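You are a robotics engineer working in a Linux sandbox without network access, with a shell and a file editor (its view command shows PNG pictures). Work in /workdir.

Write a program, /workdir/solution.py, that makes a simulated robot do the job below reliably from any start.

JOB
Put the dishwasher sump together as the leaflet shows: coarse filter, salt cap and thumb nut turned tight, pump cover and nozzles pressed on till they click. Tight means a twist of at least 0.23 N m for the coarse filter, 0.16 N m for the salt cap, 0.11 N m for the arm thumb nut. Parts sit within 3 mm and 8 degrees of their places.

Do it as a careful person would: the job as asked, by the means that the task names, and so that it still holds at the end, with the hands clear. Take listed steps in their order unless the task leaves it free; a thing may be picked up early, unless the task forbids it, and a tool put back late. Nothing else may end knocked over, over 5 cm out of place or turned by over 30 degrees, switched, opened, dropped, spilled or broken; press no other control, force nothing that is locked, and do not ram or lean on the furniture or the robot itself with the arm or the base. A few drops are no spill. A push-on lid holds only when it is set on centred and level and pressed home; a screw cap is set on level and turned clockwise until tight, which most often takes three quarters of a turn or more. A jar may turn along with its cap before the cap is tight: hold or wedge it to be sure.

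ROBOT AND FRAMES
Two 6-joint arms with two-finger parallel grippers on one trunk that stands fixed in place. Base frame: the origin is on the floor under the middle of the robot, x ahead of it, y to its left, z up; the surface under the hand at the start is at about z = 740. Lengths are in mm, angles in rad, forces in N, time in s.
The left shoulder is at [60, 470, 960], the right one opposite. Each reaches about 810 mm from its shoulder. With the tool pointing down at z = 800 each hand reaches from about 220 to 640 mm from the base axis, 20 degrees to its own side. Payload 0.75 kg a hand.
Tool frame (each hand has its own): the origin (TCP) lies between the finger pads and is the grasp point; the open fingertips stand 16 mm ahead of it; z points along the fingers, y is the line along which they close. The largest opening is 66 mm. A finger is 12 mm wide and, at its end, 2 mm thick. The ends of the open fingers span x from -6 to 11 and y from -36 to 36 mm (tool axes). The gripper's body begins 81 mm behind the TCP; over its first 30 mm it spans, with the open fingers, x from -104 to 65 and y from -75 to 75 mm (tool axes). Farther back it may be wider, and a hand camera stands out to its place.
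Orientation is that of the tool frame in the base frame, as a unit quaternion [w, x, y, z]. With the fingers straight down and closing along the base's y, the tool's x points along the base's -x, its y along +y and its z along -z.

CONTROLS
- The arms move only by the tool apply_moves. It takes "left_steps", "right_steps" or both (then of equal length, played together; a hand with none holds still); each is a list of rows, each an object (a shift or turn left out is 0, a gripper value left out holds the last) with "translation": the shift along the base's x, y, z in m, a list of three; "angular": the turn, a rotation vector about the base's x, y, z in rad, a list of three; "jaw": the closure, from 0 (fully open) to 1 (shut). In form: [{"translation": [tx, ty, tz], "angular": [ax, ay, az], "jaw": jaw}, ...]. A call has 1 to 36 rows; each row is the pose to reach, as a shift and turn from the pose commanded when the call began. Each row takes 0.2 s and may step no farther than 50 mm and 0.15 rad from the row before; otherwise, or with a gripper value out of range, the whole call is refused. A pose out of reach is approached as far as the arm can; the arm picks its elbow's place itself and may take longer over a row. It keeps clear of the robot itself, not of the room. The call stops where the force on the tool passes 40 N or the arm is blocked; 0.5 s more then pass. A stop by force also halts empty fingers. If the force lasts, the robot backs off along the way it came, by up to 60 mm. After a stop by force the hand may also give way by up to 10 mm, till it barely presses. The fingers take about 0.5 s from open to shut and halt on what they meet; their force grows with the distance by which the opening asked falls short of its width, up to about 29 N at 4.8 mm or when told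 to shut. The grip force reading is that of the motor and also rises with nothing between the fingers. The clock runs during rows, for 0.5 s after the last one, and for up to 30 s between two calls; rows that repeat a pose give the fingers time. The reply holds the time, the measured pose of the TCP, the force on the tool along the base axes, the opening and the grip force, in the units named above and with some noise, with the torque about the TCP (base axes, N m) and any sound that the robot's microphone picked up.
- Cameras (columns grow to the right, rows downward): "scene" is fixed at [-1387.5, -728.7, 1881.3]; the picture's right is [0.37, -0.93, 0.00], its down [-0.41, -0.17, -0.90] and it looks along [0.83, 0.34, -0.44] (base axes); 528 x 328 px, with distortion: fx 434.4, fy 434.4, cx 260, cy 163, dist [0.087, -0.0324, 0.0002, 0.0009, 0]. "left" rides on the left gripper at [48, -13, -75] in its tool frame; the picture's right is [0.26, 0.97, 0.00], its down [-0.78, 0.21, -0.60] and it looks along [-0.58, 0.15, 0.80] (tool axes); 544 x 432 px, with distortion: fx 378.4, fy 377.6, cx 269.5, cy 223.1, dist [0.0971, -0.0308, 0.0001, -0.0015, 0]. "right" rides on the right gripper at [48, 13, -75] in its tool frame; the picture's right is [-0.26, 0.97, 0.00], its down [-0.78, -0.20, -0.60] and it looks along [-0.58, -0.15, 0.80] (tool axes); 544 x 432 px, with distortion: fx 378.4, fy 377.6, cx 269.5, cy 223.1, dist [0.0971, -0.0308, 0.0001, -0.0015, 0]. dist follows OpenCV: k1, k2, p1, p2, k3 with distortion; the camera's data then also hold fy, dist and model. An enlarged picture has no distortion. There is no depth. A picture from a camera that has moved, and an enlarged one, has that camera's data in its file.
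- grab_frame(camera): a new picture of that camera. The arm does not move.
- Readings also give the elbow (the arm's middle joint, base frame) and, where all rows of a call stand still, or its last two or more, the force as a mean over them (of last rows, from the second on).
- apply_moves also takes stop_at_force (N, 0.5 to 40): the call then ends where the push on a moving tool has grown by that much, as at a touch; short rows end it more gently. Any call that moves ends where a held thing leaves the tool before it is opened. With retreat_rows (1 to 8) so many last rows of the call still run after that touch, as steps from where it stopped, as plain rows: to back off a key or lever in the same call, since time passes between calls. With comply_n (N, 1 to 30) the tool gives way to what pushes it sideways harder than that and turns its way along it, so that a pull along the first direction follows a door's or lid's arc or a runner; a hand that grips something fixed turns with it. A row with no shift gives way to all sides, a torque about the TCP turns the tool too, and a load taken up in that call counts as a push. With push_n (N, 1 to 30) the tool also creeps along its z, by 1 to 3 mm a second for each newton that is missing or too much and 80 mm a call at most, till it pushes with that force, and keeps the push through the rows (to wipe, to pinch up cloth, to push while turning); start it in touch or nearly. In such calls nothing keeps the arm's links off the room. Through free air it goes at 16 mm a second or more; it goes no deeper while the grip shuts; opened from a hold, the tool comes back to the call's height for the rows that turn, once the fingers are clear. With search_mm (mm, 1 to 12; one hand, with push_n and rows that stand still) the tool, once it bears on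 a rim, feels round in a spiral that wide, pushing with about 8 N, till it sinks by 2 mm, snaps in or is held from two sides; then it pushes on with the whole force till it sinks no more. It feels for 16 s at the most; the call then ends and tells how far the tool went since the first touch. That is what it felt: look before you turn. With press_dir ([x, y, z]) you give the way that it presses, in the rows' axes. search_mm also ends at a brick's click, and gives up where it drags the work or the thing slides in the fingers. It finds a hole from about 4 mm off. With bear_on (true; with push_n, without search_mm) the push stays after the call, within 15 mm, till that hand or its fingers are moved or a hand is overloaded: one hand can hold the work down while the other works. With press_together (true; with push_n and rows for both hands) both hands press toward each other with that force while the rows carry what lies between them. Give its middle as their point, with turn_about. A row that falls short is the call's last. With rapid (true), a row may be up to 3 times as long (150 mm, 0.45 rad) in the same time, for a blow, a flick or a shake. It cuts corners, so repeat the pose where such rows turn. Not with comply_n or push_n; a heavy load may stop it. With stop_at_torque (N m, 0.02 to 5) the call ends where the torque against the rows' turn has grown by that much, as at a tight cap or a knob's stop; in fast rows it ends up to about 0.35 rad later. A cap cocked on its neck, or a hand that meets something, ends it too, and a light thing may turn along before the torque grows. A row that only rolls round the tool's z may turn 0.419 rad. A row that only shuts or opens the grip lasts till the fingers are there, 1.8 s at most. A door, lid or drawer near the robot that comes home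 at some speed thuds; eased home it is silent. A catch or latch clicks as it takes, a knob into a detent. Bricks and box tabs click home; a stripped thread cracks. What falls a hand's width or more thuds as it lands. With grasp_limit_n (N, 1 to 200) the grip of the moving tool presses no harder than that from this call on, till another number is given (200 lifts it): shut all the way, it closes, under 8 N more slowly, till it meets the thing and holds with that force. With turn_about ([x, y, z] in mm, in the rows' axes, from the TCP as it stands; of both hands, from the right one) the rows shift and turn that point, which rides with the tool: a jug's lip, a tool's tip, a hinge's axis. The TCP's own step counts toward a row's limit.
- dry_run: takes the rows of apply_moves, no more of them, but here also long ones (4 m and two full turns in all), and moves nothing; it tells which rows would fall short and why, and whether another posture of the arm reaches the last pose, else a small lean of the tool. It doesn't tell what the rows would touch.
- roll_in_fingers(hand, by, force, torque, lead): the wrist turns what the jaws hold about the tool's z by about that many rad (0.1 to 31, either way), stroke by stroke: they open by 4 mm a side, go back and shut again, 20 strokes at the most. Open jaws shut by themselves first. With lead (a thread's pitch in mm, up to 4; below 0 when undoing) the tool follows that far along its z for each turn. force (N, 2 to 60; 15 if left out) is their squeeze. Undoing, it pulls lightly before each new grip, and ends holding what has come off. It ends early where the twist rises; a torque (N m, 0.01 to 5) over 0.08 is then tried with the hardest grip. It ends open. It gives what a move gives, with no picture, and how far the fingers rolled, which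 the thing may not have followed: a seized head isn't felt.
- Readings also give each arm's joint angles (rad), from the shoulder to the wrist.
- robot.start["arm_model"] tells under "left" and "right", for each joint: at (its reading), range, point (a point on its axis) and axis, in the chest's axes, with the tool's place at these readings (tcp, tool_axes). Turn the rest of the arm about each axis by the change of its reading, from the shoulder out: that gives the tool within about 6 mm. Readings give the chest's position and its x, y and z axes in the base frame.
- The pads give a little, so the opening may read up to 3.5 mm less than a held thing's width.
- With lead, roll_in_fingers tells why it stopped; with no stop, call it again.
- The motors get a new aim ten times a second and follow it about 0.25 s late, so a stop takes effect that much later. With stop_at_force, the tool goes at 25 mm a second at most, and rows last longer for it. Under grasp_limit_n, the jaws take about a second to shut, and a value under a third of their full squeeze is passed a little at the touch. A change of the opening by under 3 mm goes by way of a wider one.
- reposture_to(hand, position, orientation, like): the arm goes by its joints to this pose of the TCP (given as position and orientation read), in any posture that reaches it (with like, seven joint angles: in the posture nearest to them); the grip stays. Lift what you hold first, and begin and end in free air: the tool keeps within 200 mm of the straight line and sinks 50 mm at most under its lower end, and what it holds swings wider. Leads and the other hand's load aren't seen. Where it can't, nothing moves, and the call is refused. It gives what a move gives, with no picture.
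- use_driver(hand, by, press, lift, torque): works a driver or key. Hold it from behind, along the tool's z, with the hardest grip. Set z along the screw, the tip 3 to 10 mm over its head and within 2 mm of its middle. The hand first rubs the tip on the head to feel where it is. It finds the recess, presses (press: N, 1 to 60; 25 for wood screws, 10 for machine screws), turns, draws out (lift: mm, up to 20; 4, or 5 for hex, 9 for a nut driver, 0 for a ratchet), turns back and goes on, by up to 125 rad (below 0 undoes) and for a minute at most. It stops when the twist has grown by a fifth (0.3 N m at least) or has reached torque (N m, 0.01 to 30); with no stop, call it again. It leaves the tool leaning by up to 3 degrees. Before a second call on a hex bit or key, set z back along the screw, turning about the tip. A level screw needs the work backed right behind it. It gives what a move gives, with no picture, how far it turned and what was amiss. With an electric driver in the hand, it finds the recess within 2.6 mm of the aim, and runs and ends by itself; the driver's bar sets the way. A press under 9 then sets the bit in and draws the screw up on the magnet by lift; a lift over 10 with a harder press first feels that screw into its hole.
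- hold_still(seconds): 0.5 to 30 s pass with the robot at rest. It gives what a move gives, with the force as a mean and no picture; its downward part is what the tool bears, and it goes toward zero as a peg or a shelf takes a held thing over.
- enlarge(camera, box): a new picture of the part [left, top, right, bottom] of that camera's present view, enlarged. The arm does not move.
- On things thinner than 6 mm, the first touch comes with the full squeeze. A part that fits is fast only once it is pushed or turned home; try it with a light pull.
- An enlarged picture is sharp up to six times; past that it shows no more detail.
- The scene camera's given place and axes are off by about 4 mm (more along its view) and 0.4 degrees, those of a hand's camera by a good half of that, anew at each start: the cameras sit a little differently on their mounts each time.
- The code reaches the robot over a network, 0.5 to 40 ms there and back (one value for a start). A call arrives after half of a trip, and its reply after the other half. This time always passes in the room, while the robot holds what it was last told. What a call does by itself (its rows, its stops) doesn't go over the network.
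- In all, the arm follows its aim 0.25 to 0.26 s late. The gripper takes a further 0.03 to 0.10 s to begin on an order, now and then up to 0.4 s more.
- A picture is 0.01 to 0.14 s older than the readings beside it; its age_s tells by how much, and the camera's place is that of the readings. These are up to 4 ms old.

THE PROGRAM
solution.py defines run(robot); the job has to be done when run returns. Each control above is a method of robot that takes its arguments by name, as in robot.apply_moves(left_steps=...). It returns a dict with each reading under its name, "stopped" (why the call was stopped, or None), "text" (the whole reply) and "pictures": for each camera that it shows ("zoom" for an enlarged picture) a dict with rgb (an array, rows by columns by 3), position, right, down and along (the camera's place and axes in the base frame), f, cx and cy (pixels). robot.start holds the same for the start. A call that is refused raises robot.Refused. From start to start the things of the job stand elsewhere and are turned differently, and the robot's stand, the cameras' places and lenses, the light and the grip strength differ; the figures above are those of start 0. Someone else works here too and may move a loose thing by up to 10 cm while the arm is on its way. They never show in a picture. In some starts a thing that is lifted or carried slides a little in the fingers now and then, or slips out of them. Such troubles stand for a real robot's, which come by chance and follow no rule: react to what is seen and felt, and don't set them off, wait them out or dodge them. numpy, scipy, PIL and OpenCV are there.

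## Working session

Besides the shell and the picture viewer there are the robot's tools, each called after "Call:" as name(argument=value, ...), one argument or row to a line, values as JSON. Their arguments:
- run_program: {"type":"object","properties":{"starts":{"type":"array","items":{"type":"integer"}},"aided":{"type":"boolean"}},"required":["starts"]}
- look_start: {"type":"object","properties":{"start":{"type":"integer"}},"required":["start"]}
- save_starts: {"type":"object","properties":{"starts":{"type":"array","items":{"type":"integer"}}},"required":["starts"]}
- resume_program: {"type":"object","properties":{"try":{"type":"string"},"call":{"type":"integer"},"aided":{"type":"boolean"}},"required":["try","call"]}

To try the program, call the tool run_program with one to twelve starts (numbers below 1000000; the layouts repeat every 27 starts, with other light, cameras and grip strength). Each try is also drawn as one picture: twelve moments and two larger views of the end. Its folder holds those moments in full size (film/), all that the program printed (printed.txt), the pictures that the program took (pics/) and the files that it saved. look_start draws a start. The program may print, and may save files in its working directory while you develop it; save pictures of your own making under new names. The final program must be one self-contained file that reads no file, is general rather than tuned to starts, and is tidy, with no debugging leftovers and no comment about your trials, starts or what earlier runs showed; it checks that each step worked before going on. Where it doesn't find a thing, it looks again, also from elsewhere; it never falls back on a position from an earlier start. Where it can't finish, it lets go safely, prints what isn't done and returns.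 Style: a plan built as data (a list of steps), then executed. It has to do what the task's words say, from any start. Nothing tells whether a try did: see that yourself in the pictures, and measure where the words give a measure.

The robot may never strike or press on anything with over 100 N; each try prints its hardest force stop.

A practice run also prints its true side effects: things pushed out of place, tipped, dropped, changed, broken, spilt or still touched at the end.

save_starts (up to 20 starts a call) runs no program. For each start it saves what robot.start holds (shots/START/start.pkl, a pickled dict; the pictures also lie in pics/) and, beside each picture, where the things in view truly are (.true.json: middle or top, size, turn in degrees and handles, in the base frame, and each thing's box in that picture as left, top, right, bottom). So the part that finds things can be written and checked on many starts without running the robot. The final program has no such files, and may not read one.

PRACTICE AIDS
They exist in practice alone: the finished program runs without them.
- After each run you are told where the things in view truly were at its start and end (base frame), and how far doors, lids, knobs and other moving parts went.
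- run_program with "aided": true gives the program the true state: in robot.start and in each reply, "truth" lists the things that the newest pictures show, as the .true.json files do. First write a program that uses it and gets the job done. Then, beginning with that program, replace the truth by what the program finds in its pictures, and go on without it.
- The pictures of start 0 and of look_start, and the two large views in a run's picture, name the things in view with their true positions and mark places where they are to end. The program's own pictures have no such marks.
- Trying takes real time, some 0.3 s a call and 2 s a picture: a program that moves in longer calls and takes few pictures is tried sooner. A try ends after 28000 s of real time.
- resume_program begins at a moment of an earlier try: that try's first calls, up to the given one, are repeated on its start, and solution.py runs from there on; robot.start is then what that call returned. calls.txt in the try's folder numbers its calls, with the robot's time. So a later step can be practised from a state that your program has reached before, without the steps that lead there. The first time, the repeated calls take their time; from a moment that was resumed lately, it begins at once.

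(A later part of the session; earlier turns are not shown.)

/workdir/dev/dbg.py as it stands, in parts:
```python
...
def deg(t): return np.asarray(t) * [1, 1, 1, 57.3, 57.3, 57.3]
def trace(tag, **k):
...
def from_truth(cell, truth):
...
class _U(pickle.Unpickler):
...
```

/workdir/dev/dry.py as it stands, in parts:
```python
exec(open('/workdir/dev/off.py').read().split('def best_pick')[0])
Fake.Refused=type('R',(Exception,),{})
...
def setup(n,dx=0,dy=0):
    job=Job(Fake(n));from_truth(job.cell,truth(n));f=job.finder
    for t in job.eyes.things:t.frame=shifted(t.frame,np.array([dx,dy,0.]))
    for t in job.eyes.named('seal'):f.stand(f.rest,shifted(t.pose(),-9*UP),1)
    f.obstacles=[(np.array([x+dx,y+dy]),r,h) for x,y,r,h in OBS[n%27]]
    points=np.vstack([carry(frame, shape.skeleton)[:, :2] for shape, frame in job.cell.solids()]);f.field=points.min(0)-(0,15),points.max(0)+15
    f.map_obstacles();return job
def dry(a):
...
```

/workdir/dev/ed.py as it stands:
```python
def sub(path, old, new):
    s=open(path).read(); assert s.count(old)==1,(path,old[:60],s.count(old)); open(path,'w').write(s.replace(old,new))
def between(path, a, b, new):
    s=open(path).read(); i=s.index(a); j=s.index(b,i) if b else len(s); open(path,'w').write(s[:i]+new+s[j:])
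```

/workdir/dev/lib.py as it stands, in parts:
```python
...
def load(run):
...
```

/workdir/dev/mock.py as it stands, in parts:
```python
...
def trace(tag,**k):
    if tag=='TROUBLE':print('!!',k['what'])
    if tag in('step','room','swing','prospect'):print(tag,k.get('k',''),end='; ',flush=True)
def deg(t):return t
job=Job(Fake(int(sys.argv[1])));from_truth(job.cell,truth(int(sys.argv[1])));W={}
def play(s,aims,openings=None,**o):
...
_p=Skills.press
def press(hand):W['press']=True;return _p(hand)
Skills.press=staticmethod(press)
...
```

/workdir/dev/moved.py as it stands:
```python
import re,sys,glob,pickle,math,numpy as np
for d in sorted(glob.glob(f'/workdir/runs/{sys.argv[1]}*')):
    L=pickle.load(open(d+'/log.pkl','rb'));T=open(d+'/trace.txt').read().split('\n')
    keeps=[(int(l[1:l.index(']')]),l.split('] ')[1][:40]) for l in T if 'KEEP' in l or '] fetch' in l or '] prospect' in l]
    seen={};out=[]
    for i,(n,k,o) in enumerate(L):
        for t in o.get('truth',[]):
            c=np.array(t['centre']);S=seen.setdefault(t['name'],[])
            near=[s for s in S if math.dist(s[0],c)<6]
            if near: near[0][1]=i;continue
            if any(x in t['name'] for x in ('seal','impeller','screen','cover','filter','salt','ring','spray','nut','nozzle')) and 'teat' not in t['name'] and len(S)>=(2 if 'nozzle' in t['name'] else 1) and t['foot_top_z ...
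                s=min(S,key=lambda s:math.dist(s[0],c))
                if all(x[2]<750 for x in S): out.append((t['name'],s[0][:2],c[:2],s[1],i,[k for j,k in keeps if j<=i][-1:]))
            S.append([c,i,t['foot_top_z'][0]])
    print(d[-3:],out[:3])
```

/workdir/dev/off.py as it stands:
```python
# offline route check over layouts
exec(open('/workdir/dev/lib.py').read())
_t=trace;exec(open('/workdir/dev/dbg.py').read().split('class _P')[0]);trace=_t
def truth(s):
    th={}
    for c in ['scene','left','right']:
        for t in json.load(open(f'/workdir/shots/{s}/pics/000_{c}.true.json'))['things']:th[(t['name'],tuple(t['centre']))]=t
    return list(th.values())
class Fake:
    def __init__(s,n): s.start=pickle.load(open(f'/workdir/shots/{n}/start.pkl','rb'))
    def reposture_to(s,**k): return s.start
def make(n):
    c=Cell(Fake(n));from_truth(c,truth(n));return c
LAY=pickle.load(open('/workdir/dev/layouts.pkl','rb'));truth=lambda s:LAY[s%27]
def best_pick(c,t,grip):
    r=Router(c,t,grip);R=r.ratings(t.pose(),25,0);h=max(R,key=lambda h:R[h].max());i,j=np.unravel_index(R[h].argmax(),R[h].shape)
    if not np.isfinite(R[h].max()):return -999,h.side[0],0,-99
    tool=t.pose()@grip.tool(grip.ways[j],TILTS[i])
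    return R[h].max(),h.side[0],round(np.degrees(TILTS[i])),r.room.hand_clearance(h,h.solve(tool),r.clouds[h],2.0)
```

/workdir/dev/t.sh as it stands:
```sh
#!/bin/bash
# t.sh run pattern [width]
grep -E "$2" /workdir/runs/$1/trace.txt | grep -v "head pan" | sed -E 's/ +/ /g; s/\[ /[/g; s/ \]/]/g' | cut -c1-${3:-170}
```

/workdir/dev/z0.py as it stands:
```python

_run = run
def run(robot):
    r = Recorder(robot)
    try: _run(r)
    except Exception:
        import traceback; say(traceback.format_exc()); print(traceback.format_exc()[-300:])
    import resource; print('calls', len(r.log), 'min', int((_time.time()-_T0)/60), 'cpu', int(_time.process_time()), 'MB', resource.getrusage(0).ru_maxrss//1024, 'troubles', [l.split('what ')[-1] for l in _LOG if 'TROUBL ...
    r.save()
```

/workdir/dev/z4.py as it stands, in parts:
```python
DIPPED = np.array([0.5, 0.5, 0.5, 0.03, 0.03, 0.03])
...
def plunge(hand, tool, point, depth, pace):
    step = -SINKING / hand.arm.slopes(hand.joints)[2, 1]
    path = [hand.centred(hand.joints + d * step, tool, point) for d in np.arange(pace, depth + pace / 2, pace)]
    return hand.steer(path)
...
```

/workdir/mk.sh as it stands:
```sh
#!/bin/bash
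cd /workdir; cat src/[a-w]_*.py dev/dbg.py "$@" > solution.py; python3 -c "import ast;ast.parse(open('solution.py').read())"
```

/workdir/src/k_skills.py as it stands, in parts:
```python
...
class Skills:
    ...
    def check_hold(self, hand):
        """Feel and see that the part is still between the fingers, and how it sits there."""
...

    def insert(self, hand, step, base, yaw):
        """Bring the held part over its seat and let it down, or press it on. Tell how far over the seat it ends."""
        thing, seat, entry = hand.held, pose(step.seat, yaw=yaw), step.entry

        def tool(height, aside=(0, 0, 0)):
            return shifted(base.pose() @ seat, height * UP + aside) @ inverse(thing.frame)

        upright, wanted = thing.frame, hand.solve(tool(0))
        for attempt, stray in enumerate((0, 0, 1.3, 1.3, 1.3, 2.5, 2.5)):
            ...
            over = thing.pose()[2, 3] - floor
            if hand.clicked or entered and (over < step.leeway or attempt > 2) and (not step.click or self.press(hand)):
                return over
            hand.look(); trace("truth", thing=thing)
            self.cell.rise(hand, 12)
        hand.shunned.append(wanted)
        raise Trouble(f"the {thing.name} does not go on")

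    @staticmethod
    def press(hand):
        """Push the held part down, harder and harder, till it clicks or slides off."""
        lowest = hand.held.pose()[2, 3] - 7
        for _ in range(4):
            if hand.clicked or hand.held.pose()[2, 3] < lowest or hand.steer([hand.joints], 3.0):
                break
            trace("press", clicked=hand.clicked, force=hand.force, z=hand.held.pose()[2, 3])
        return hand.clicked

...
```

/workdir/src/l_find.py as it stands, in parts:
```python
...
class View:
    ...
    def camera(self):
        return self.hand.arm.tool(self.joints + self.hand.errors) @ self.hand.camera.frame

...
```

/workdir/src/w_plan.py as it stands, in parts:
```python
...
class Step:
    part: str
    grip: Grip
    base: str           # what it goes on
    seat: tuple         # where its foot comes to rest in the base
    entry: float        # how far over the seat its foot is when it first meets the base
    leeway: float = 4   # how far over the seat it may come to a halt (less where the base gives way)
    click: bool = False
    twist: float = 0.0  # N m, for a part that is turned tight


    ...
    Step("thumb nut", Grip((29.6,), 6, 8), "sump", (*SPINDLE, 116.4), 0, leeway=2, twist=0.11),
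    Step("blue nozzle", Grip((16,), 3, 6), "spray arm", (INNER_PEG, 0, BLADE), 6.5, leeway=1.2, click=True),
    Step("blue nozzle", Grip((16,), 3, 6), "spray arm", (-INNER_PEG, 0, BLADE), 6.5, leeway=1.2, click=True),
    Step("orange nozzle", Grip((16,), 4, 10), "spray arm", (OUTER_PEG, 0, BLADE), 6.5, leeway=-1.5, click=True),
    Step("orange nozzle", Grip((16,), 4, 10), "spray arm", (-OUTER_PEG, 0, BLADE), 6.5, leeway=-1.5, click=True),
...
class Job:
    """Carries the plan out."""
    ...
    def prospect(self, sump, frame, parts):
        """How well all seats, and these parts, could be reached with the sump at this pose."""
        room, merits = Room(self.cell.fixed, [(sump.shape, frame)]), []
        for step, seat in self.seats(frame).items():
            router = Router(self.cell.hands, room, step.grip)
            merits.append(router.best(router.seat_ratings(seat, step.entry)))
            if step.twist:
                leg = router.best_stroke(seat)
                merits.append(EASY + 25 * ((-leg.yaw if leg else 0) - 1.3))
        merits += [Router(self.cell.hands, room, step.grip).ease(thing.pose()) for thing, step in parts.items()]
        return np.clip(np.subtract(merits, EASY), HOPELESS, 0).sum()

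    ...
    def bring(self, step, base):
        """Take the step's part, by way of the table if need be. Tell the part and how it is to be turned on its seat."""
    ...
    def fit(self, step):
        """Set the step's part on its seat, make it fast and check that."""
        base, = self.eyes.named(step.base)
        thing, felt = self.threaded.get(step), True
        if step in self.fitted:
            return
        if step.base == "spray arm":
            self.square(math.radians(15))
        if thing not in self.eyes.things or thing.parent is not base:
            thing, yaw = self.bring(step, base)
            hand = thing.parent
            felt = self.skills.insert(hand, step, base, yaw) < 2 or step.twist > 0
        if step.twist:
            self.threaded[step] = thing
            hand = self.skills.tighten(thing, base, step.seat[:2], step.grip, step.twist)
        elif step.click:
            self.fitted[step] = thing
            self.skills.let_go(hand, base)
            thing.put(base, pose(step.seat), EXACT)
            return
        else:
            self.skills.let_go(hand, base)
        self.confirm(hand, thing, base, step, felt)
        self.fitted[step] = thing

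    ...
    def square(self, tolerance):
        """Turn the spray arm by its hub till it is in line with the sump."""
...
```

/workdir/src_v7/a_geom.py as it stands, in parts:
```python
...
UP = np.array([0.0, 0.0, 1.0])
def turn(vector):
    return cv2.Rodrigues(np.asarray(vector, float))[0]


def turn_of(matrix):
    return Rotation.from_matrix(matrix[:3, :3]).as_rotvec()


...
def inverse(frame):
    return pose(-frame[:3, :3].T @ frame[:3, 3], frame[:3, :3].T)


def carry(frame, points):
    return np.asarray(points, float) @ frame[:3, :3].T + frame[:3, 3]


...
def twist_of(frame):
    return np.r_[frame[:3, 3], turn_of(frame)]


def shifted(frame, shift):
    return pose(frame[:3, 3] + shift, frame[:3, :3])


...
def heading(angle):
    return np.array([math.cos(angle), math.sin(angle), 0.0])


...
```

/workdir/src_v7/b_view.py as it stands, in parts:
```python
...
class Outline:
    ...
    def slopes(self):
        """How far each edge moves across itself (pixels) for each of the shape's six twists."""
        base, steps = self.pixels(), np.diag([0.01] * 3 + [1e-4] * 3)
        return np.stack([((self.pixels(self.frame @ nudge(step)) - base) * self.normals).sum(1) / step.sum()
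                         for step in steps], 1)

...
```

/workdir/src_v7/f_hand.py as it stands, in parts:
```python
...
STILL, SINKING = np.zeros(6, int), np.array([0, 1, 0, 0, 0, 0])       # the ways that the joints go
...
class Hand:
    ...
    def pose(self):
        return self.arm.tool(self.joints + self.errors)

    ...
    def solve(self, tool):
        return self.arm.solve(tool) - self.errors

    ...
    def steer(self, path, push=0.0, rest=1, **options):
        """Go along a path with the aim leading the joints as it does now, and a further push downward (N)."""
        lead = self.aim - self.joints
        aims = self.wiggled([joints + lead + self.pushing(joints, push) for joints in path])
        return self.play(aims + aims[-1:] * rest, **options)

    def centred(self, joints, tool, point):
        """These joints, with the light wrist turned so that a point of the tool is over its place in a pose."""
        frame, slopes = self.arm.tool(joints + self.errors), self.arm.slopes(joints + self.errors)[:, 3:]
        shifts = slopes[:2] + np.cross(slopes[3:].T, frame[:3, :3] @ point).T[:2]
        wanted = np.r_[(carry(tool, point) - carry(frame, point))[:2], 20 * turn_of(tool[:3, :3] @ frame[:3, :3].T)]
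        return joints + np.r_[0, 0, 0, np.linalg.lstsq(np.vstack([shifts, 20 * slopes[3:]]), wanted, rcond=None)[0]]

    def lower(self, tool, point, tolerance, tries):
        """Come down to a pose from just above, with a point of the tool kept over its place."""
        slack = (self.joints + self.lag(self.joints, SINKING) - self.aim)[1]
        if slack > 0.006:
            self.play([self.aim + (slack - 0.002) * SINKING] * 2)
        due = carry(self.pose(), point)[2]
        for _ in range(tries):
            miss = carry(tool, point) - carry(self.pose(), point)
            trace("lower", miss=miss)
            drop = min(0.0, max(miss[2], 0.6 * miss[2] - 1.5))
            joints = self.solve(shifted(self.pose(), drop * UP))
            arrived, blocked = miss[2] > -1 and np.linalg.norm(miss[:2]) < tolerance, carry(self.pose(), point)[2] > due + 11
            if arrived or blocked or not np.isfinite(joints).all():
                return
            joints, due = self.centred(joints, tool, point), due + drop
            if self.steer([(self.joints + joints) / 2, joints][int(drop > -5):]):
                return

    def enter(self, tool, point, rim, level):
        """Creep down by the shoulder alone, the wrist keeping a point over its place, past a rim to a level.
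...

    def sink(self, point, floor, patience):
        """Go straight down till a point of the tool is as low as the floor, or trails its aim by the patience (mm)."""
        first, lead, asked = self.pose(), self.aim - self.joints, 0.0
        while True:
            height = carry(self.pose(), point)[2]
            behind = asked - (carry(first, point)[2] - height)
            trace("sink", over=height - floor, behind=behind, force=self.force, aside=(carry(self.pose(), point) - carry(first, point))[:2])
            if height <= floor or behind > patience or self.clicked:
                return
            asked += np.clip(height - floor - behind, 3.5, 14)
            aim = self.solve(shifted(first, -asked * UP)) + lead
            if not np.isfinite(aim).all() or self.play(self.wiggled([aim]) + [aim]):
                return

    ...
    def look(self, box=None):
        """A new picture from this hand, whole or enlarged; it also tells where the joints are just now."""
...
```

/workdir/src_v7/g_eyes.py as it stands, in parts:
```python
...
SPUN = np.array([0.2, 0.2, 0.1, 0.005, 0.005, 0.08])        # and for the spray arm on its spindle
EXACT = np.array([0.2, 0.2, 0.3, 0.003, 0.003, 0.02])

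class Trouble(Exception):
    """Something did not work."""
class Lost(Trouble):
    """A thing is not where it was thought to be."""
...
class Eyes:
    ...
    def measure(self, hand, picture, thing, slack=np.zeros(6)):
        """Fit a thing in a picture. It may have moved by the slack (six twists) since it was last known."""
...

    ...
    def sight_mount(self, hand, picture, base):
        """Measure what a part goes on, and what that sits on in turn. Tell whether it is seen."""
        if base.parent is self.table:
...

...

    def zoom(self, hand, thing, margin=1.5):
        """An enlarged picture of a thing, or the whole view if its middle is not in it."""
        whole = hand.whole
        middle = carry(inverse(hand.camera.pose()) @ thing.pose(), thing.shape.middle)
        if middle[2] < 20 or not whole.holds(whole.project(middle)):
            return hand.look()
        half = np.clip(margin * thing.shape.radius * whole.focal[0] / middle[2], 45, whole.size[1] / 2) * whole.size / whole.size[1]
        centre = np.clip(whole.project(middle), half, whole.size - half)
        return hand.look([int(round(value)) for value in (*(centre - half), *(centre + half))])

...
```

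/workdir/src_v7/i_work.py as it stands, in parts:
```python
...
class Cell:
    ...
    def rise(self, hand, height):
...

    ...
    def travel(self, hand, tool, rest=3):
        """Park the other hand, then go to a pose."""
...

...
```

Call:
resume_program(
  try="035_start226",
  call=938,
  aided=true,
)

```text
start 226: the program ran to its end; ended at 1344 s after 0 calls; force stops 0; side effects: none; picture: runs/037_start226/film.png
truly, at the start (base frame, mm): dishwasher sump middle [525.0, -165.0, 798.0], turned -90.0 degrees; sump seal middle [402.0, 69.0, 751.0], turned -93.0 degrees; flat screen middle [576.0, 55.0, 750.0], turned 105.0 degrees; fine filter middle [279.0, 110.0, 769.0], turned 27.0 degrees; pump impeller middle [408.0, -162.0, 753.0], turned 130.0 degrees; bearing ring middle [419.0, -222.0, 744.0], turned 178.0 degrees; spray arm middle [290.0, -112.0, 750.0], turned -86.0 degrees; coarse filter middle [604.0, -404.0, 773.0], turned -12.0 degrees; pump cover middle [438.0, -399.0, 756.0], turned -56.0 degrees; salt cap middle [327.0, -349.0, 750.0], turned 73.0 degrees; arm thumb nut middle [529.0, -339.0, 749.0], turned 150.0 degrees; orange nozzle middle [638.0, -146.0, 749.0], turned -14.0 degrees; blue nozzle middle [393.0, -331.0, 747.0], turned 13.0 degrees; orange nozzle middle [456.0, -325.0, 749.0], turned 171.0 degrees; seal rest middle [402.0, 69.0, 744.0], turned -93.0 degrees; trap cup middle [393.0, 167.0, 764.0], turned -90.0 degrees
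truly, at the end (base frame, mm): dishwasher sump middle [522.0, -165.0, 798.0], turned -89.0 degrees; sump seal middle [513.0, -97.0, 788.0], turned -92.0 degrees; flat screen middle [521.0, -98.0, 800.0], turned -89.0 degrees; pump impeller middle [479.0, -176.0, 799.0], turned 132.0 degrees; spray arm middle [556.0, -175.0, 842.0], turned -89.0 degrees; coarse filter middle [513.0, -97.0, 795.0], turned -169.0 degrees; salt cap middle [491.0, -252.0, 798.0], turned 74.0 degrees; arm thumb nut middle [556.0, -175.0, 855.0], turned 168.0 degrees; blue nozzle middle [557.0, -234.0, 853.0], turned 130.0 degrees; orange nozzle middle [367.0, -71.0, 749.0], turned 39.0 degrees; orange nozzle middle [456.0, -325.0, 749.0], turned 171.0 degrees; sump leaflet middle [777.0, -208.0, 873.0], turned -86.0 degrees; pink baby bottle middle [570.0, -505.0, 796.0], turned -90.0 degrees; green baby bottle middle [485.0, -505.0, 796.0], turned -90.0 degrees; upturned half bowl middle [460.0, 385.0, 793.0], turned -90.0 degrees; yellow baby bottle middle [400.0, -505.0, 796.0], turned -90.0 degrees
ion.py", line 2301, in resume
    return _U(open(glob.glob(f'/workdir/runs/{run}*/state_{n}.pkl')[0], 'rb')).load()
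           ~~~~~~~~~~~~~~~~~~~~~~~~~~~~~~~~~~~~~~~~~~~~~~~~~~~~~~~~~~~~~~~~~~~~~~~~^^
  File "solution.py", line 873, in __init__
    super().__init__(f"the {thing.name} is not where it was")
                            ^^^^^^^^^^
AttributeError: 'str' object has no attribute 'name'
```

```bash
cd /workdir && python3 - <<'E'
exec(open('/workdir/dev/ed.py').read())
sub('dev/dbg.py',"""    return _U(open(glob.glob(f'/workdir/runs/{run}*/state_{n}.pkl')[0], 'rb')).load()""","""    init, Lost.__init__ = Lost.__init__, lambda s, t: None
    out = _U(open(glob.glob(f'/workdir/runs/{run}*/state_{n}.pkl')[0], 'rb')).load(); Lost.__init__ = init
    return out""")
E
./mk.sh dev/z4.py
```

```text
(no output)
```

Call:
resume_program(
  try="035_start226",
  call=938,
  aided=true,
)

```text
start 226: the program ran to its end; ended at 1849 s after 464 calls; force stops 0; side effects: dw jet is still touched; picture: runs/038_start226/film.png
truly, at the start (base frame, mm): dishwasher sump middle [525.0, -165.0, 798.0], turned -90.0 degrees; sump seal middle [402.0, 69.0, 751.0], turned -93.0 degrees; flat screen middle [576.0, 55.0, 750.0], turned 105.0 degrees; fine filter middle [279.0, 110.0, 769.0], turned 27.0 degrees; pump impeller middle [408.0, -162.0, 753.0], turned 130.0 degrees; bearing ring middle [419.0, -222.0, 744.0], turned 178.0 degrees; spray arm middle [290.0, -112.0, 750.0], turned -86.0 degrees; coarse filter middle [604.0, -404.0, 773.0], turned -12.0 degrees; pump cover middle [438.0, -399.0, 756.0], turned -56.0 degrees; salt cap middle [327.0, -349.0, 750.0], turned 73.0 degrees; arm thumb nut middle [529.0, -339.0, 749.0], turned 150.0 degrees; orange nozzle middle [638.0, -146.0, 749.0], turned -14.0 degrees; blue nozzle middle [393.0,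 -331.0, 747.0], turned 13.0 degrees; orange nozzle middle [456.0, -325.0, 749.0], turned 171.0 degrees; seal rest middle [402.0, 69.0, 744.0], turned -93.0 degrees; trap cup middle [393.0, 167.0, 764.0], turned -90.0 degrees
truly, at the end (base frame, mm): dishwasher sump middle [522.0, -165.0, 798.0], turned -89.0 degrees; flat screen middle [521.0, -98.0, 800.0], turned -89.0 degrees; spray arm middle [556.0, -174.0, 843.0], turned -82.0 degrees; coarse filter middle [513.0, -98.0, 795.0], turned -169.0 degrees; pump cover middle [478.0, -176.0, 802.0], turned -36.0 degrees; salt cap middle [491.0, -252.0, 798.0], turned 74.0 degrees; arm thumb nut middle [556.0, -175.0, 855.0], turned 168.0 degrees; blue nozzle middle [564.0, -234.0, 854.0], turned 138.0 degrees; orange nozzle middle [542.0, -70.0, 865.0], turned 33.0 degrees; blue nozzle middle [548.0, -115.0, 856.0], turned 36.0 degrees; orange nozzle middle [456.0, -325.0, 749.0], turned 171.0 degrees; seal rest middle [400.0, 72.0, 744.0], turned -87.0 degrees; union nut middle [580.0, 167.0, 751.0], turned -90.0 degrees; sump leaflet middle [777.0, -208.0, 873.0], turned -86.0 degrees; trap cup middle [393.0, 167.0, 764.0], turned -90.0 degrees; trap body middle [485.0, 211.0, 777.0], turned -90.0 degrees
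A [-3.6  2.6 20.4] -3.7 | A [-0.8 -4.   5.2] 0.6 | A [ 0.  -0.3  5.8] -0.8 | A [-0.9  1.3  2.4] -1.7 | B [-0.1 -0.1  5.4] -0.6 | C [-0.2 -5.7  6.6] 0.3 | D [ 0.1 -0.4  5.8] 0.8 | B [ 0.3 -0.3  5.3] 0.3 | C [ 0.1 -2.9  6.3] 0.7 | D [-3.7  2.4 12.5] 1.0 | B [ 0.6 -0.8  4.5] -0.7 | C [1.2 3.8 6.3] 1.0 | D [-0.  -0.1  5.1] -0.7 | B [-0.  -0.1  4.5] -1.9 | C [0.5 7.  3.2] 0.9 | D [ 0.6 -0.4  5.2] 0.6 | B [-1.2 -7.8  6.4] -0.0 | C [-2.8 -4.9  5.7] -4.1 | D [ 0.4 -0.6  4.2] -0.8 | B [ 2.4  9.5 -7.2] -2.8 | C [0.6 8.5 6.3] 0.8 | D [0.6 4.4 5.8] 0.5 | B [ 1.8 -1.9  2.4] -0.1 | C [-0.4  0.3  6.6] 0.9 | D [ 0.3 -0.3  4.7] -0.6 | B [ 1.4 -4.6  6.4] 0.6 | C [ 0.1 -0.5  5.9] 1.2 | D [-0.1  6.3  6.8] 1.6 | B [ 0.3 -0.6  5.5] 0.7 | C [-1.6 -7.2  7.3] -2.8 | D [ 0.2 -0.3  5.4] 0.0 | B [-0.6 10.8  6.4] -4.8 | C [ 0.1 -0.6  6.2] 0.9 | D [-0.4 -1.1  8.5] 2.1 | B [-3.6 -3.5  7.7] -2.2 | C [-0.1 -5.3  8.1] 1.6 | D [-0.4  0.6  5.8] -0.2 |
```

```bash
cd /workdir; dev/t.sh 038_start226 "\] X " 150 | head -50; tail -11 /tmp/dry1.txt | cut -c1-200
```

```text
[20] X 0 A step z 9.32 miss [1.78 0.73] off [-0.71 1.85 9.64] 0.89 arm [0.08 0.21 0.07]
[22] X 0 A step z 6.56 miss [-0.27 0.5] off [-0.1 -0.74 5.62] 0.89 arm [-1.13 -0.43 0.34]
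[24] X 0 A step z 6.79 miss [-1.36 -1.16] off [2.55 -5.2 0.58] 0.77 arm [-7.48 -2.51 1.52]
[26] X 0 A step z 1.71 miss [0.66 1.55] off [0.94 10.18 -4.14] 0.54 arm [4.2 -3.16 -4.61]
[28] X 0 A step z 2.37 miss [-0.68 -0.88] off [2.09 6.99 -7.77] 0.50 arm [-4.35 -5.06 -4.26]
[30] X 0 A step z 1.06 miss [-0.01 -0.86] off [0.14 14.82 0.25] 0.55 arm [1.52 -0.4 -7.64]
[32] X 0 A step z -3.75 miss [0.64 1.29] off [-3.6 2.63 20.36] 0.49 arm [-3.41 12.31 -2.49]
[44] X 1 A step z 10.12 miss [0.44 0.59] off [-0.47 0.15 10.39] 0.89 arm [-0.9 0.11 -0.05]
[46] X 1 A step z 8.69 miss [-0.68 -0.96] off [1.16 -0.78 8.94] 0.92 arm [-0.73 0.15 -0.05]
[48] X 1 A step z 7.86 miss [-0.79 -0.44] off [0.49 -0.6 8.4] 0.92 arm [-0.57 0.28 -0.15]
[50] X 1 A step z 3.07 miss [1.03 1.16] off [-1.98 -6.55 6.34] 0.86 arm [-0.11 1.93 4.38]
[52] X 1 A step z 2.45 miss [-0.02 0.15] off [0.76 -4.16 3.8] 0.72 arm [4.42 1.47 3.95]
[54] X 1 A step z 1.41 miss [-0.03 -0.19] off [-0.57 -3.95 5.15] 0.84 arm [-1.19 3.76 3.83]
[56] X 1 A step z 0.89 miss [-0.23 0.1] off [-0.85 -4. 5.18] 0.85 arm [-1.83 4.05 3.65]
[70] X 2 A step z 8.62 miss [0.46 0.29] off [-0.36 0.57 9.09] 0.86 arm [-0.27 0.36 -0.01]
[72] X 2 A step z 5.27 miss [0.98 -0.39] off [0.32 -0.96 6.35] 0.78 arm [-0.32 0.72 1.04]
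[74] X 2 A step z 4.26 miss [-0.26 -0.45] off [0.17 -0.54 6.78] 0.92 arm [-0.46 1.48 0.17]
[76] X 2 A step z 2.91 miss [0.51 -0.82] off [0.2 -0.76 6.58] 0.93 arm [-1.13 2.21 0.63]
[78] X 2 A step z 1.68 miss [0.53 -0.59] off [0.06 -0.62 6.2] 0.87 arm [-1.07 2.61 0.6]
[80] X 2 A step z 0.64 miss [-0.79 -0.83] off [0.01 -0.28 5.82] 0.88 arm [-0.31 2.83 -0.22]
[91] X 3 A step z 6.32 miss [1.76 0.46] off [-0.4 1.52 5.84] 0.91 arm [0.76 -0.36 0.2]
[93] X 3 A step z 5.71 miss [-0.85 -0.36] off [-0.52 -0.54 11.7] 0.51 arm [-0.1 3.46 0.17]
[95] X 3 A step z 3.34 miss [0.29 0.59] off [-1.82 -0.06 7.46] 0.47 arm [-0.31 3.02 0.86]
[97] X 3 A step z 0.73 miss [0.85 0.48] off [-1.99 5.11 11.07] 0.62 arm [-1.01 6.04 -1.88]
[99] X 3 A step z -1.67 miss [1.04 0.77] off [-0.91 1.3 2.37] 0.56 arm [-2.41 3.18 0.68]
[111] X 4 B start 13.64 [-0.04 0.83]
[113] X 4 B end z -0.60 miss [-2.08 -0.71] off [-0.13 -0.12 5.44] 0.89 arm [-0.72 3.29 -1.16]
[121] X 5 C start 14.67 [0.24 0.14]
[123] X 5 C end z 0.34 miss [-1.18 -0.57] off [-0.17 -5.7 6.62] 0.87 arm [-0.37 3.58 2.35]
[132] X 6 D start 13.37 [0.55 0.69]
[134] X 6 D end z 0.80 miss [-1.06 -0.89] off [0.06 -0.43 5.85] 0.80 arm [-0.25 2.84 -0.45]
[141] X 7 B start 13.94 [0.18 0.36]
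[143] X 7 B end z 0.34 miss [-0.52 -1.17] off [0.29 -0.35 5.31] 0.84 arm [0.12 2.77 -0.]
[153] X 8 C start 12.19 [0.02 -1.59]
[155] X 8 C end z 0.68 miss [-0.23 -0.78] off [0.08 -2.94 6.32] 0.86 arm [-0.14 3.28 1.39]
[163] X 9 D start 13.06 [0.58 0.57]
[165] X 9 D end z 0.95 miss [-1.14 -1.12] off [-3.68 2.44 12.52] 0.82 arm [13.66 6.62 0.79]
[176] X 10 B start 11.45 [0.17 0.09]
[178] X 10 B end z -0.74 miss [0.17 -1.08] off [0.62 -0.83 4.51] 0.77 arm [0.5 2.81 0.58]
[185] X 11 C start 12.47 [1.9 0.86]
[187] X 11 C end z 1.02 miss [-0.79 -2.01] off [1.22 3.78 6.25] 0.71 arm [0.35 2.8 -2.51]
[197] X 12 D start 12.00 [0.4 -0.01]
[199] X 12 D end z -0.74 miss [-0.11 -0.96] off [-0. -0.15 5.15] 0.82 arm [-0.64 3.3 -0.13]
[207] X 13 B start 15.66 [-0.16 0.08]
[209] X 13 B end z -1.90 miss [-0.32 -0.73] off [-0.02 -0.11 4.55] 0.76 arm [0.01 3.56 -0.05]
[216] X 14 C start 13.34 [0.28 -0.33]
[218] X 14 C end z 0.85 miss [-0.12 -0.09] off [0.49 6.97 3.16] 0.50 arm [-3.41 1.13 -4.31]
[228] X 15 D start 12.15 [1.1 1.69]
[230] X 15 D end z 0.60 miss [-0.47 -1.6] off [0.61 -0.44 5.21] 0.84 arm [1.73 2.58 0.51]
[238] X 16 B start 16.28 [-0.4 -0.43]
16 104s P-40+30[-29.  20.] drag-10 69s | sea-20> WAY(['fine filter', 'blue nozzle']-30) fin-13> blu-11> fla-30> pum-28 sal-25>
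17 33s P0+8 6s | imp-10> pum-25> blu-11>
18 37s P-6+8 6s | sea-20> fla-15> sal-18> STROKE(salt-1.1)
19 40s P0+8 7s | imp-10> pum-10> bea-13> coa-16> ora-8>
20 130s P-163+131[-75.   0.]['blue nozzle'] blu-38> drag-4 88s | ROOM(imp:coa) coa-25> imp-50> fla-48>> fla-36>
21 26s P0+8 6s |
22 65s P-68+65[-35.   0.] drag-2 43s ora-28>* |
23 37s P0+8 6s | bea-20> coa-11> thu-20> blu-20>
24 23s P0+8 5s | coa-11> thu-19> FAIL 'Fake' object has no attribute 'apply_moves'
25 108s P-128+120[-29.  20.]['flat screen'] fla-18> drag-8 65s ora-35> | bea-16> coa-9> blu-35>*
26 32s P0+8 6s | imp-12> coa-13>
```

```bash
cd /workdir && python3 - <<'E'
import glob,pickle
for d in sorted(glob.glob('runs/035*')):
    L=pickle.load(open(d+'/log.pkl','rb'));seen={}
    for n,kw,o in L[-60:]:
        T=o.get('truth',[]);a=[t for t in T if t['name']=='spray arm']
        if not a or a[0]['tilt']>0:continue
        for t in T:
            if 'nozzle' in t['name'] and t['centre'][2]>800 and t['tilt']<9:seen[(t['name'][0],t['centre'][1]>a[0]['centre'][1])]=(t['foot_top_z'][0],t['tilt'],a[0]['foot_top_z'][0])
    print(d[-3:],[(k[0],*v) for k,v in sorted(seen.items())])
E
dev/t.sh 035_start233 "thumb nut|lower|TROUBLE" 130 | grep -B9 -A1 TROUBLE | head -24
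```

```text
221 [('b', 845.0, 1, 833.0), ('b', 845.0, 2, 833.0), ('o', 845.0, 3, 833.0)]
223 [('b', 847.0, 0, 833.0), ('b', 847.0, 1, 833.0), ('o', 846.0, 1, 833.0), ('o', 845.0, 3, 833.0)]
224 [('b', 845.0, 1, 833.0), ('b', 846.0, 1, 833.0), ('o', 845.0, 2, 833.0), ('o', 845.0, 2, 833.0)]
225 [('b', 845.0, 1, 833.0), ('b', 845.0, 1, 833.0), ('o', 845.0, 3, 833.0), ('o', 845.0, 2, 833.0)]
226 [('b', 846.0, 0, 833.0), ('b', 846.0, 0, 833.0), ('o', 845.0, 2, 833.0), ('o', 845.0, 2, 833.0)]
228 [('b', 846.0, 1, 833.0), ('b', 846.0, 0, 833.0), ('o', 845.0, 2, 833.0), ('o', 845.0, 3, 833.0)]
231 []
232 []
233 [('b', 846.0, 1, 833.0), ('b', 846.0, 1, 833.0), ('o', 845.0, 2, 833.0), ('o', 845.0, 2, 833.0)]
234 [('b', 846.0, 1, 833.0), ('b', 846.0, 1, 833.0), ('o', 845.0, 4, 833.0), ('o', 845.0, 2, 833.0)]
236 []
241 [('b', 846.0, 1, 833.0), ('b', 847.0, 1, 833.0), ('o', 845.0, 3, 833.0), ('o', 845.0, 1, 833.0)]
[686] lower miss [2.12 -3.16 -14.41]
[687] lower miss [-1.56 1.09 -8.02]
[688] lower miss [-0.29 -0.63 1.97]
[689] shut hand left thing thumb nut width 28.80 expected 29.60 miss [-0.29 -0.63 1.97]
[689] stroke hand left thing thumb nut height 115.71
[703] sight left thumb nut True 0.61 190 f 378 sur 0 [9.95 33.82 115.51 0.01 -0.01 68.94]
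[703] truth arm thumb nut [580.0, 110.0, 863.0] [855.0, 872.0] 148.00 0
[704] lower miss [1.27 -3.64 -22.65]
[705] lower miss [-3.2 1.39 -20.03]
[705] TROUBLE what the fingers did not get down round the thumb nut
[707] lower miss [1.97 -2.49 -13.88]
--
[926] lower miss [0.14 0.9 -4.38]
[927] lower miss [0.29 0.49 -1.84]
[928] shut hand left thing thumb nut width 28.80 expected 29.60 miss [0.29 0.49 -1.84]
[928] stroke hand left thing thumb nut height 108.27
[941] sight left thumb nut True 0.55 166 f 378 sur 0 [10.05 34.06 107.12 -0.06 -0.02 97.98]
[941] truth arm thumb nut [575.0, 117.0, 856.0] [847.0, 864.0] 172.00 0
[942] lower miss [4.34 -0.71 -11.73]
[943] lower miss [-1.34 1.35 -13.22]
[944] lower miss [-0.27 0.44 -6.85]
[944] TROUBLE what the fingers did not get down round the thumb nut
[946] lower miss [1.85 -2.85 -7.45]
--
```

```bash
cd /workdir && python3 dev/moved.py 035 2>&1 | cut -c1-200 | head -20; dev/t.sh 035_start226 "flat screen" 140 | sed -n 3,12p;  dev/t.sh 035_start234 "flat screen" 140 | sed -n 3,12p
```

```text
221 []
223 []
224 []
225 []
226 [('flat screen', array([576.,  55.]), array([518.,  56.]), 174, 175, ['KEEP flat screen'])]
228 []
231 []
232 []
233 []
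234 [('flat screen', array([539., 151.]), array([518., 129.]), 194, 195, ['KEEP flat screen'])]
236 []
241 [('salt cap', array([ 491., -278.]), array([ 480., -211.]), 284, 285, ['KEEP salt cap'])]
[171] KEEP flat screen
[171] route flat screen left merit -20.85 tilt,way,yaw [24. -110.05 0.] [370. -60.]
[174] sight left flat screen True 0.90 383 f 429 sur 1 [581.26 48.52 -0.05 0.01 -0.08 103.89]
[176] sight left flat screen True 0.34 486 f 390 sur 741 [578.02 52.75 -0.05 0.05 -0.06 107.06]
[179] shut hand left thing flat screen width 0.00 expected 32.80 miss [-0.11 -0.17 -0.04]
[179] TROUBLE what the flat screen is not where it was
[200] candidate thing flat screen at [522. 52. 740.] share 0.85 colour [158.71 155.64 150.41] gap 0.42
[200] sight left flat screen True 0.85 407 f 429 sur 0 [523.17 50.68 0.27 0.04 0.01 108.6]
[200] route flat screen left merit -18.29 tilt,way,yaw [9. -110.05 0.] [370. -60.]
[202] sight left flat screen True 0.86 362 f 429 sur 4 [523.17 50.66 0.27 0.01 -0.02 108.99]
[191] KEEP flat screen
[191] route flat screen left merit -16.60 tilt,way,yaw [27. 110.05 0.] [385. -90.]
[194] sight left flat screen True 0.89 427 f 430 sur 15 [542.61 150.29 -0.37 0.03 -0.02 -91.91]
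[196] sight left flat screen False 0.27 274 f 378 sur 0 [542.61 150.29 -0.37 0.03 -0.02 -91.91]
[196] TROUBLE what the flat screen is not where it was
[215] candidate thing flat screen at [522. 128. 740.] share 0.79 colour [168.12 164.67 160.9] gap 0.60
[215] sight left flat screen True 0.79 374 f 426 sur 0 [521.85 127.18 -0.12 0.03 -0.01 -90.54]
[215] route flat screen left merit -18.32 tilt,way,yaw [27. 0. 0.] [385. -105.]
[217] sight left flat screen True 0.89 412 f 429 sur 4 [521.62 127.16 -0.11 0.05 -0.01 -90.52]
[219] sight left flat screen True 0.64 341 f 378 sur 11 [520.96 127.77 -0.1 0.05 -0.06 -90.4]
```

```bash
cd /workdir && cat > /tmp/e5.py <<'E'
exec(open('/workdir/dev/ed.py').read())
K='src/k_skills.py'
between(K,'''    def insert(self''','''    @staticmethod
    def stroke(''','''    def approaches(self, hand, step, base, yaw, strays):
        """Time and again, measure the held part and its seat and bring it just over that, but for a stray (mm).
        Yield the attempt's number, the tool's pose there and the height of the seat."""
        thing, seat = hand.held, pose(step.seat, yaw=yaw)

        def tool(height, aside=(0, 0, 0)):
            return shifted(base.pose() @ seat, (step.entry + height) * UP + aside) @ inverse(thing.frame)

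        upright, wanted = thing.frame, hand.solve(tool(0))
        for attempt, stray in enumerate(strays):
            for _ in range(2):
                self.cell.travel(hand, tool(19))
                if self.eyes.sight_mount(hand, hand.look(), base) is False:
                    raise Lost(base)
                self.check_hold(hand)
                if thing.frame[:3, 2] @ upright[:3, 2] < math.cos(0.22):
                    raise Trouble(f"the {thing.name} has tipped in the fingers")
                if np.linalg.norm(turn_of(inverse(hand.pose()) @ tool(0))) < 0.03:
                    break
            goal = tool(5 if base.parent is self.eyes.table else 9, stray * heading(2.1 * attempt))
            hand.lower(goal, thing.frame[:3, 3], 0.8, 4)
            yield attempt, goal, (base.pose() @ seat)[2, 3]
            self.cell.rise(hand, 12)
        hand.shunned.append(wanted)
        raise Trouble(f"the {thing.name} does not go on")

    def insert(self, hand, step, base, yaw):
        """Let the held part down onto its seat on the sump, or press it on. Tell how far over the seat it ends."""
        thing, entry = hand.held, step.entry
        for attempt, goal, floor in self.approaches(hand, step, base, yaw, (0, 0, 1.3, 1.3, 1.3, 2.5, 2.5)):
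            entered = hand.enter(goal, thing.frame[:3, 3], floor + entry, floor + max(entry - 3.5, 1.5))
            if entered and entry:
                hand.sink(thing.frame[:3, 3], floor - 1, 7)
            trace("entered", thing=thing, entered=entered, entry=entry, clicked=hand.clicked,
                  off=deg(twist_of(inverse(base.pose() @ pose(step.seat, yaw=yaw)) @ thing.pose())))
            over = thing.pose()[2, 3] - floor
            if hand.clicked or entered and (over < step.leeway or attempt > 2) and (not step.click or self.press(hand, floor - 5)):
                return over

    def plug(self, hand, step, arm, yaw):
        """Press the held nozzle onto its peg. The spray arm spins away from a gentle touch, so the nozzle comes down
        briskly, and is pressed only when the peg is seen to be in it."""
        for attempt, goal, floor in self.approaches(hand, step, arm, yaw, (0,) * 6 + (1,) * 3):
            hand.plunge(goal, hand.held.frame[:3, 3], floor - 7)
            off, share = self.eyes.peg_offset(hand, arm, step.seat)
            trace("plug", clicked=hand.clicked, off=off, share=share, z=hand.held.pose()[2, 3] - floor); trace("truth", thing=hand.held)
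            likely = np.linalg.norm(off[:2]) < 1.6 if share > 0.6 else attempt > 3
            if hand.clicked or likely and self.press(hand, floor - 13):
                return

    @staticmethod
    def press(hand, lowest):
        """Push the held part down, harder and harder, till it clicks or has slid off below that height."""
        for _ in range(6):
            if hand.clicked or hand.held.pose()[2, 3] < lowest or hand.steer([hand.joints], 3.0):
                break
            trace("press", clicked=hand.clicked, force=hand.force, z=hand.held.pose()[2, 3])
        return hand.clicked

''')
H='src/f_hand.py'
sub(H,'''    def sink(self, point''','''    def plunge(self, tool, point, level):
        """Come down at one go by the shoulder alone, the wrist keeping a point over its place, toward a level."""
        if not self.steer([self.centred(self.joints, tool, point)]):
            step = (level - carry(self.pose(), point)[2]) * SINKING / self.arm.slopes(self.joints)[2, 1]
            self.steer([self.centred(self.joints + 0.8 * step, tool, point) + 0.2 * step])

    def sink(self, point''')
sub(H,'> due + 11','> due + 15')
G='src/g_eyes.py'
sub(G,'''EXACT = np''','''DIPPED = np.array([0.5, 0.5, 0.5, 0.02, 0.02, 0.03])        # and for that arm while a nozzle bears on it
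EXACT = np''')
sub(G,'''    def zoom(self, hand''','''    def peg_offset(self, hand, arm, seat):
        """How far the held nozzle is from a seat on the spray arm, which spins and dips under it, and what share
        of the arm's edges bear that out."""
        picture, level = hand.look(), arm.frame
        x, y, _ = (inverse(arm.pose()) @ hand.held.pose())[:3, 3]
        arm.frame = level @ pose(yaw=math.atan(y / x)) @ pose(axes=turn((0, math.copysign(0.055, x), 0)))
        fit = self.measure(hand, picture, arm, DIPPED)
        arm.frame = level
        trace("sight", hand=hand, picture=picture, thing=arm, fit=fit, seen=None, surprise=0)
        return (inverse(hand.camera.frame @ fit.frame) @ hand.held.frame)[:3, 3] - seat, fit.share

    def zoom(self, hand''')
P='src/w_plan.py'
between(P,'''        if step.base == "spray arm":''','''        if step.twist:
            self.threaded''','''        if step.base == "spray arm":
            self.square(math.radians(15))
            thing, yaw = self.bring(step, base)
            hand = thing.parent
            self.skills.plug(hand, step, base, yaw)
        elif thing not in self.eyes.things or thing.parent is not base:
            thing, yaw = self.bring(step, base)
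            hand = thing.parent
            felt = self.skills.insert(hand, step, base, yaw) < 2 or step.twist > 0
''')
s=open(P).read().replace('6.5, leeway=1.2, click','6.5, click').replace('6.5, leeway=-1.5, click','6.5, click').replace(' to a halt (less where the base gives way)',' to a halt');open(P,'w').write(s)
E
python3 /tmp/e5.py; grep -n "leeway" src/*.py | cut -c1-170; for r in runs/035*; do grep -A4 "entered thing pump cover" $r/trace.txt | grep -E "entered|press" | sed -E 's/ +/ /g' | awk '{printf "%s ", ($2=="press" ? "P"$NF : $0)}' | sed -E 's/\[[0-9]+\] entered thing pump cover//g; s/entry 10.00//g' | cut -c1-200; echo; done
```

```text
src/k_skills.py:125:            if hand.clicked or entered and (over < step.leeway or attempt > 2) and (not step.click or self.press(hand, floor - 5)):
src/w_plan.py:11:    leeway: float = 4   # how far over the seat it may come to a halt
src/w_plan.py:24:    Step("seal", Grip((61,), -1), "sump", (*FILTER_NECK, DECK), 10.5, leeway=5.5),
src/w_plan.py:26:    Step("flat screen", Grip((32, 8), 6, 10, (10, 42), TAB_WAYS, 2 * math.pi), "sump", (-68, 0, 50.2), 6.6, leeway=2),
src/w_plan.py:27:    Step("pump cover", Grip((50.8,), 12, 21), "sump", (*PUMP_WELL, DECK), 10, leeway=2, click=True),
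src/w_plan.py:29:    Step("salt cap", Grip((56.4,), 5, 10), "sump", (*SALT_NECK, 56.3), 5.4, leeway=2, twist=0.16),
src/w_plan.py:31:    Step("coarse filter", Grip((51.2,), 44), "sump", (*FILTER_NECK, 26.2), 41.8, leeway=2, twist=0.23),
src/w_plan.py:33:    Step("thumb nut", Grip((29.6,), 6, 8), "sump", (*SPINDLE, 116.4), 0, leeway=2, twist=0.11),
 entered True entry 10 clicked True off [ 0.8 -0.34 0.98 -0.14 0.1 -0.07] 

 entered True entry 10 clicked True off [-0.12 0.26 0.66 0.14 -0.37 0.16] 

 entered True entry 10 clicked True off [ 0.16 -1.09 0.42 -0.46 0.53 0.05] 

 entered True entry 10 clicked True off [ 0.91 0.53 0.05 0.07 0.18 -0.27] 

 entered True entry 10 clicked True off [-0.2 -0.31 0.44 -0.32 0.28 -0.7 ] 

 entered True entry 10 clicked True off [-0.37 0.41 0.73 0.14 0.25 -0.72] 

 entered True entry 10 clicked True off [-0.26 -0.38 1.24 -0.4 0.36 -0.33] 

 entered True entry 10 clicked False off [ 0.03 0.38 2.84 0.12 0.08 -0.25]  entered True entry 10 clicked True off [ 0.15 -0. 0.56 -0.13 0.12 -0.13] 

 entered True entry 10 clicked True off [-0.05 -0.19 -0.25 -0.05 0.46 -0.11] 

 entered True entry 10 clicked True off [-0.37 -0.29 0.1 -0.08 -0.01 0.22] 


 entered True entry 10 clicked True off [ 0.71 -0.32 0.1 0.05 0.07 -0.39] 
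```

```bash
cd /workdir && python3 - <<'E'
exec(open('/workdir/dev/ed.py').read())
sub('dev/mock.py',"exec(open('/workdir/dev/off.py').read().split('def best_pick')[0])","exec(open('/workdir/dev/dry.py').read().split('def dry(')[0])")
sub('dev/mock.py',"job=Job(Fake(int(sys.argv[1])));from_truth(job.cell,truth(int(sys.argv[1])));W={}","job=setup(int(sys.argv[1]));W={}")
sub('dev/mock.py',"def press(hand):W['press']=True;return _p(hand)","def press(hand,low):W['press']=True;return _p(hand,low)")
E
(timeout 500 python3 dev/mock.py 12 > /tmp/m12.txt 2>&1 &); timeout 500 python3 dev/mock.py 3 2>&1 | tail -12 | cut -c1-400; sleep 20; tail -12 /tmp/m12.txt | cut -c1-400
```

```text
    if self.eyes.sight(hand, picture, arm.parent, NUDGED) and self.eyes.sight_spun(hand, picture, arm):
       ~~~~~~~~~~~~~~~^^^^^^^^^^^^^^^^^^^^^^^^^^^^^^^^^^^
  File "/workdir/src/g_eyes.py", line 88, in sight
    surprise = self.accept(hand, picture, thing, fit, slack) if seen else 0
               ~~~~~~~~~~~^^^^^^^^^^^^^^^^^^^^^^^^^^^^^^^^^^
  File "/workdir/src/g_eyes.py", line 73, in accept
    soften = np.linalg.inv(np.eye(6) + fit.weight @ self.floor(picture, thing.shape, fit.frame))
                                                                        ^^^^^^^^^^^
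  File "/workdir/src/e_world.py", line 61, in shape
    return SHAPES[self.name]
           ~~~~~~^^^^^^^^^^^
KeyError: 'table'
prospect ; step 0; step 1; step 2; step 3; step 4; step 5; step 6; step 7; step 8; step 9; step 10; step 11; 
```

```bash
cd /workdir && timeout 500 python3 dev/mock.py 3 2>&1 | head -12 | cut -c1-400; tail -12 /tmp/m12.txt | cut -c1-400
```

```text
prospect ; step 0; step 1; step 2; step 3; step 4; step 5; step 6; step 7; step 8; step 9; !! the thumb nut does not get tight
!! the thumb nut does not get tight
!! the thumb nut does not get tight
!! the thumb nut does not get tight
!! the thumb nut does not get tight
!! the thumb nut does not get tight
['thumb nut', 'blue nozzle', 'blue nozzle', 'orange nozzle', 'orange nozzle']
swing ; 
prospect ; step 0; step 1; step 2; step 3; step 4; step 5; step 6; step 7; step 8; step 9; step 10; step 11; !! no hand can bring the blue nozzle to its place
!! no hand can bring the blue nozzle to its place
!! no hand can bring the blue nozzle to its place
!! no hand can bring the blue nozzle to its place
!! no hand can bring the blue nozzle to its place
!! no hand can bring the blue nozzle to its place
['blue nozzle', 'orange nozzle', 'orange nozzle']
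swing ; 
```

```bash
cd /workdir && sed -e "s/if tag in('step'/if tag in('route','stroke'):print(tag,k['thing'].name,k['thing'].pose()[:3,3].round(),k.get('leg') and round(k['leg'].merit),k.get('height'))\n    if tag in('step'/" dev/mock.py > /tmp/mock2.py; (timeout 500 python3 /tmp/mock2.py 12 > /tmp/m12.txt 2>&1 &); timeout 500 python3 /tmp/mock2.py 3 2>&1 | grep -A12 "step 9" | cut -c1-200 | head -16; sleep 25; grep -A8 "step 8" /tmp/m12.txt | cut -c1-200;  grep -A5 "step 10" /tmp/m12.txt | cut -c1-200
```

```text
step 9; route thumb nut [309. -91. 740.] -14 None
stroke thumb nut [596.  35. 857.] None 116.79353929367164
stroke thumb nut [596.  35. 872.] None 131.98347579921244
stroke thumb nut [596.  35. 886.] None 145.98917820061274
stroke thumb nut [596.  35. 899.] None 159.24762748224134
stroke thumb nut [596.  35. 913.] None 172.97158907512744
stroke thumb nut [596.  35. 928.] None 187.60844802755548
stroke thumb nut [596.  35. 943.] None 202.70611022428182
stroke thumb nut [596.  35. 959.] None 218.7160485928166
step 10; route blue nozzle [417.  77. 740.] -11 None
step 11; route blue nozzle [274.   4. 740.] -31 None
step 12; route orange nozzle [377.  -3. 740.] -8 None
step 13; route orange nozzle [435. 165. 740.] -16 None
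step 8; route spray arm [369. 126. 740.] -24 None
step 9; route thumb nut [305.  86. 740.] -14 None
stroke thumb nut [596.  66. 857.] None 117.19819235733314
stroke thumb nut [597.  66. 879.] None 139.1660228844886
step 10; route blue nozzle [412. -42. 740.] -11 None
step 11; route blue nozzle [ 503. -106.  740.] -21 None
step 12; route orange nozzle [327. -18. 740.] -6 None
step 13; route orange nozzle [ 359. -198.  740.] -15 None
[]
step 10; route blue nozzle [412. -42. 740.] -11 None
step 11; route blue nozzle [ 503. -106.  740.] -21 None
step 12; route orange nozzle [327. -18. 740.] -6 None
step 13; route orange nozzle [ 359. -198.  740.] -15 None
[]
swing ; 
```

```bash
cd /workdir && ./mk.sh dev/z0.py && python3 -c "import ast;ast.parse(open('solution.py').read())" && python3 -m pyflakes solution.py 2>/dev/null | head
```

```text
(no output)
```

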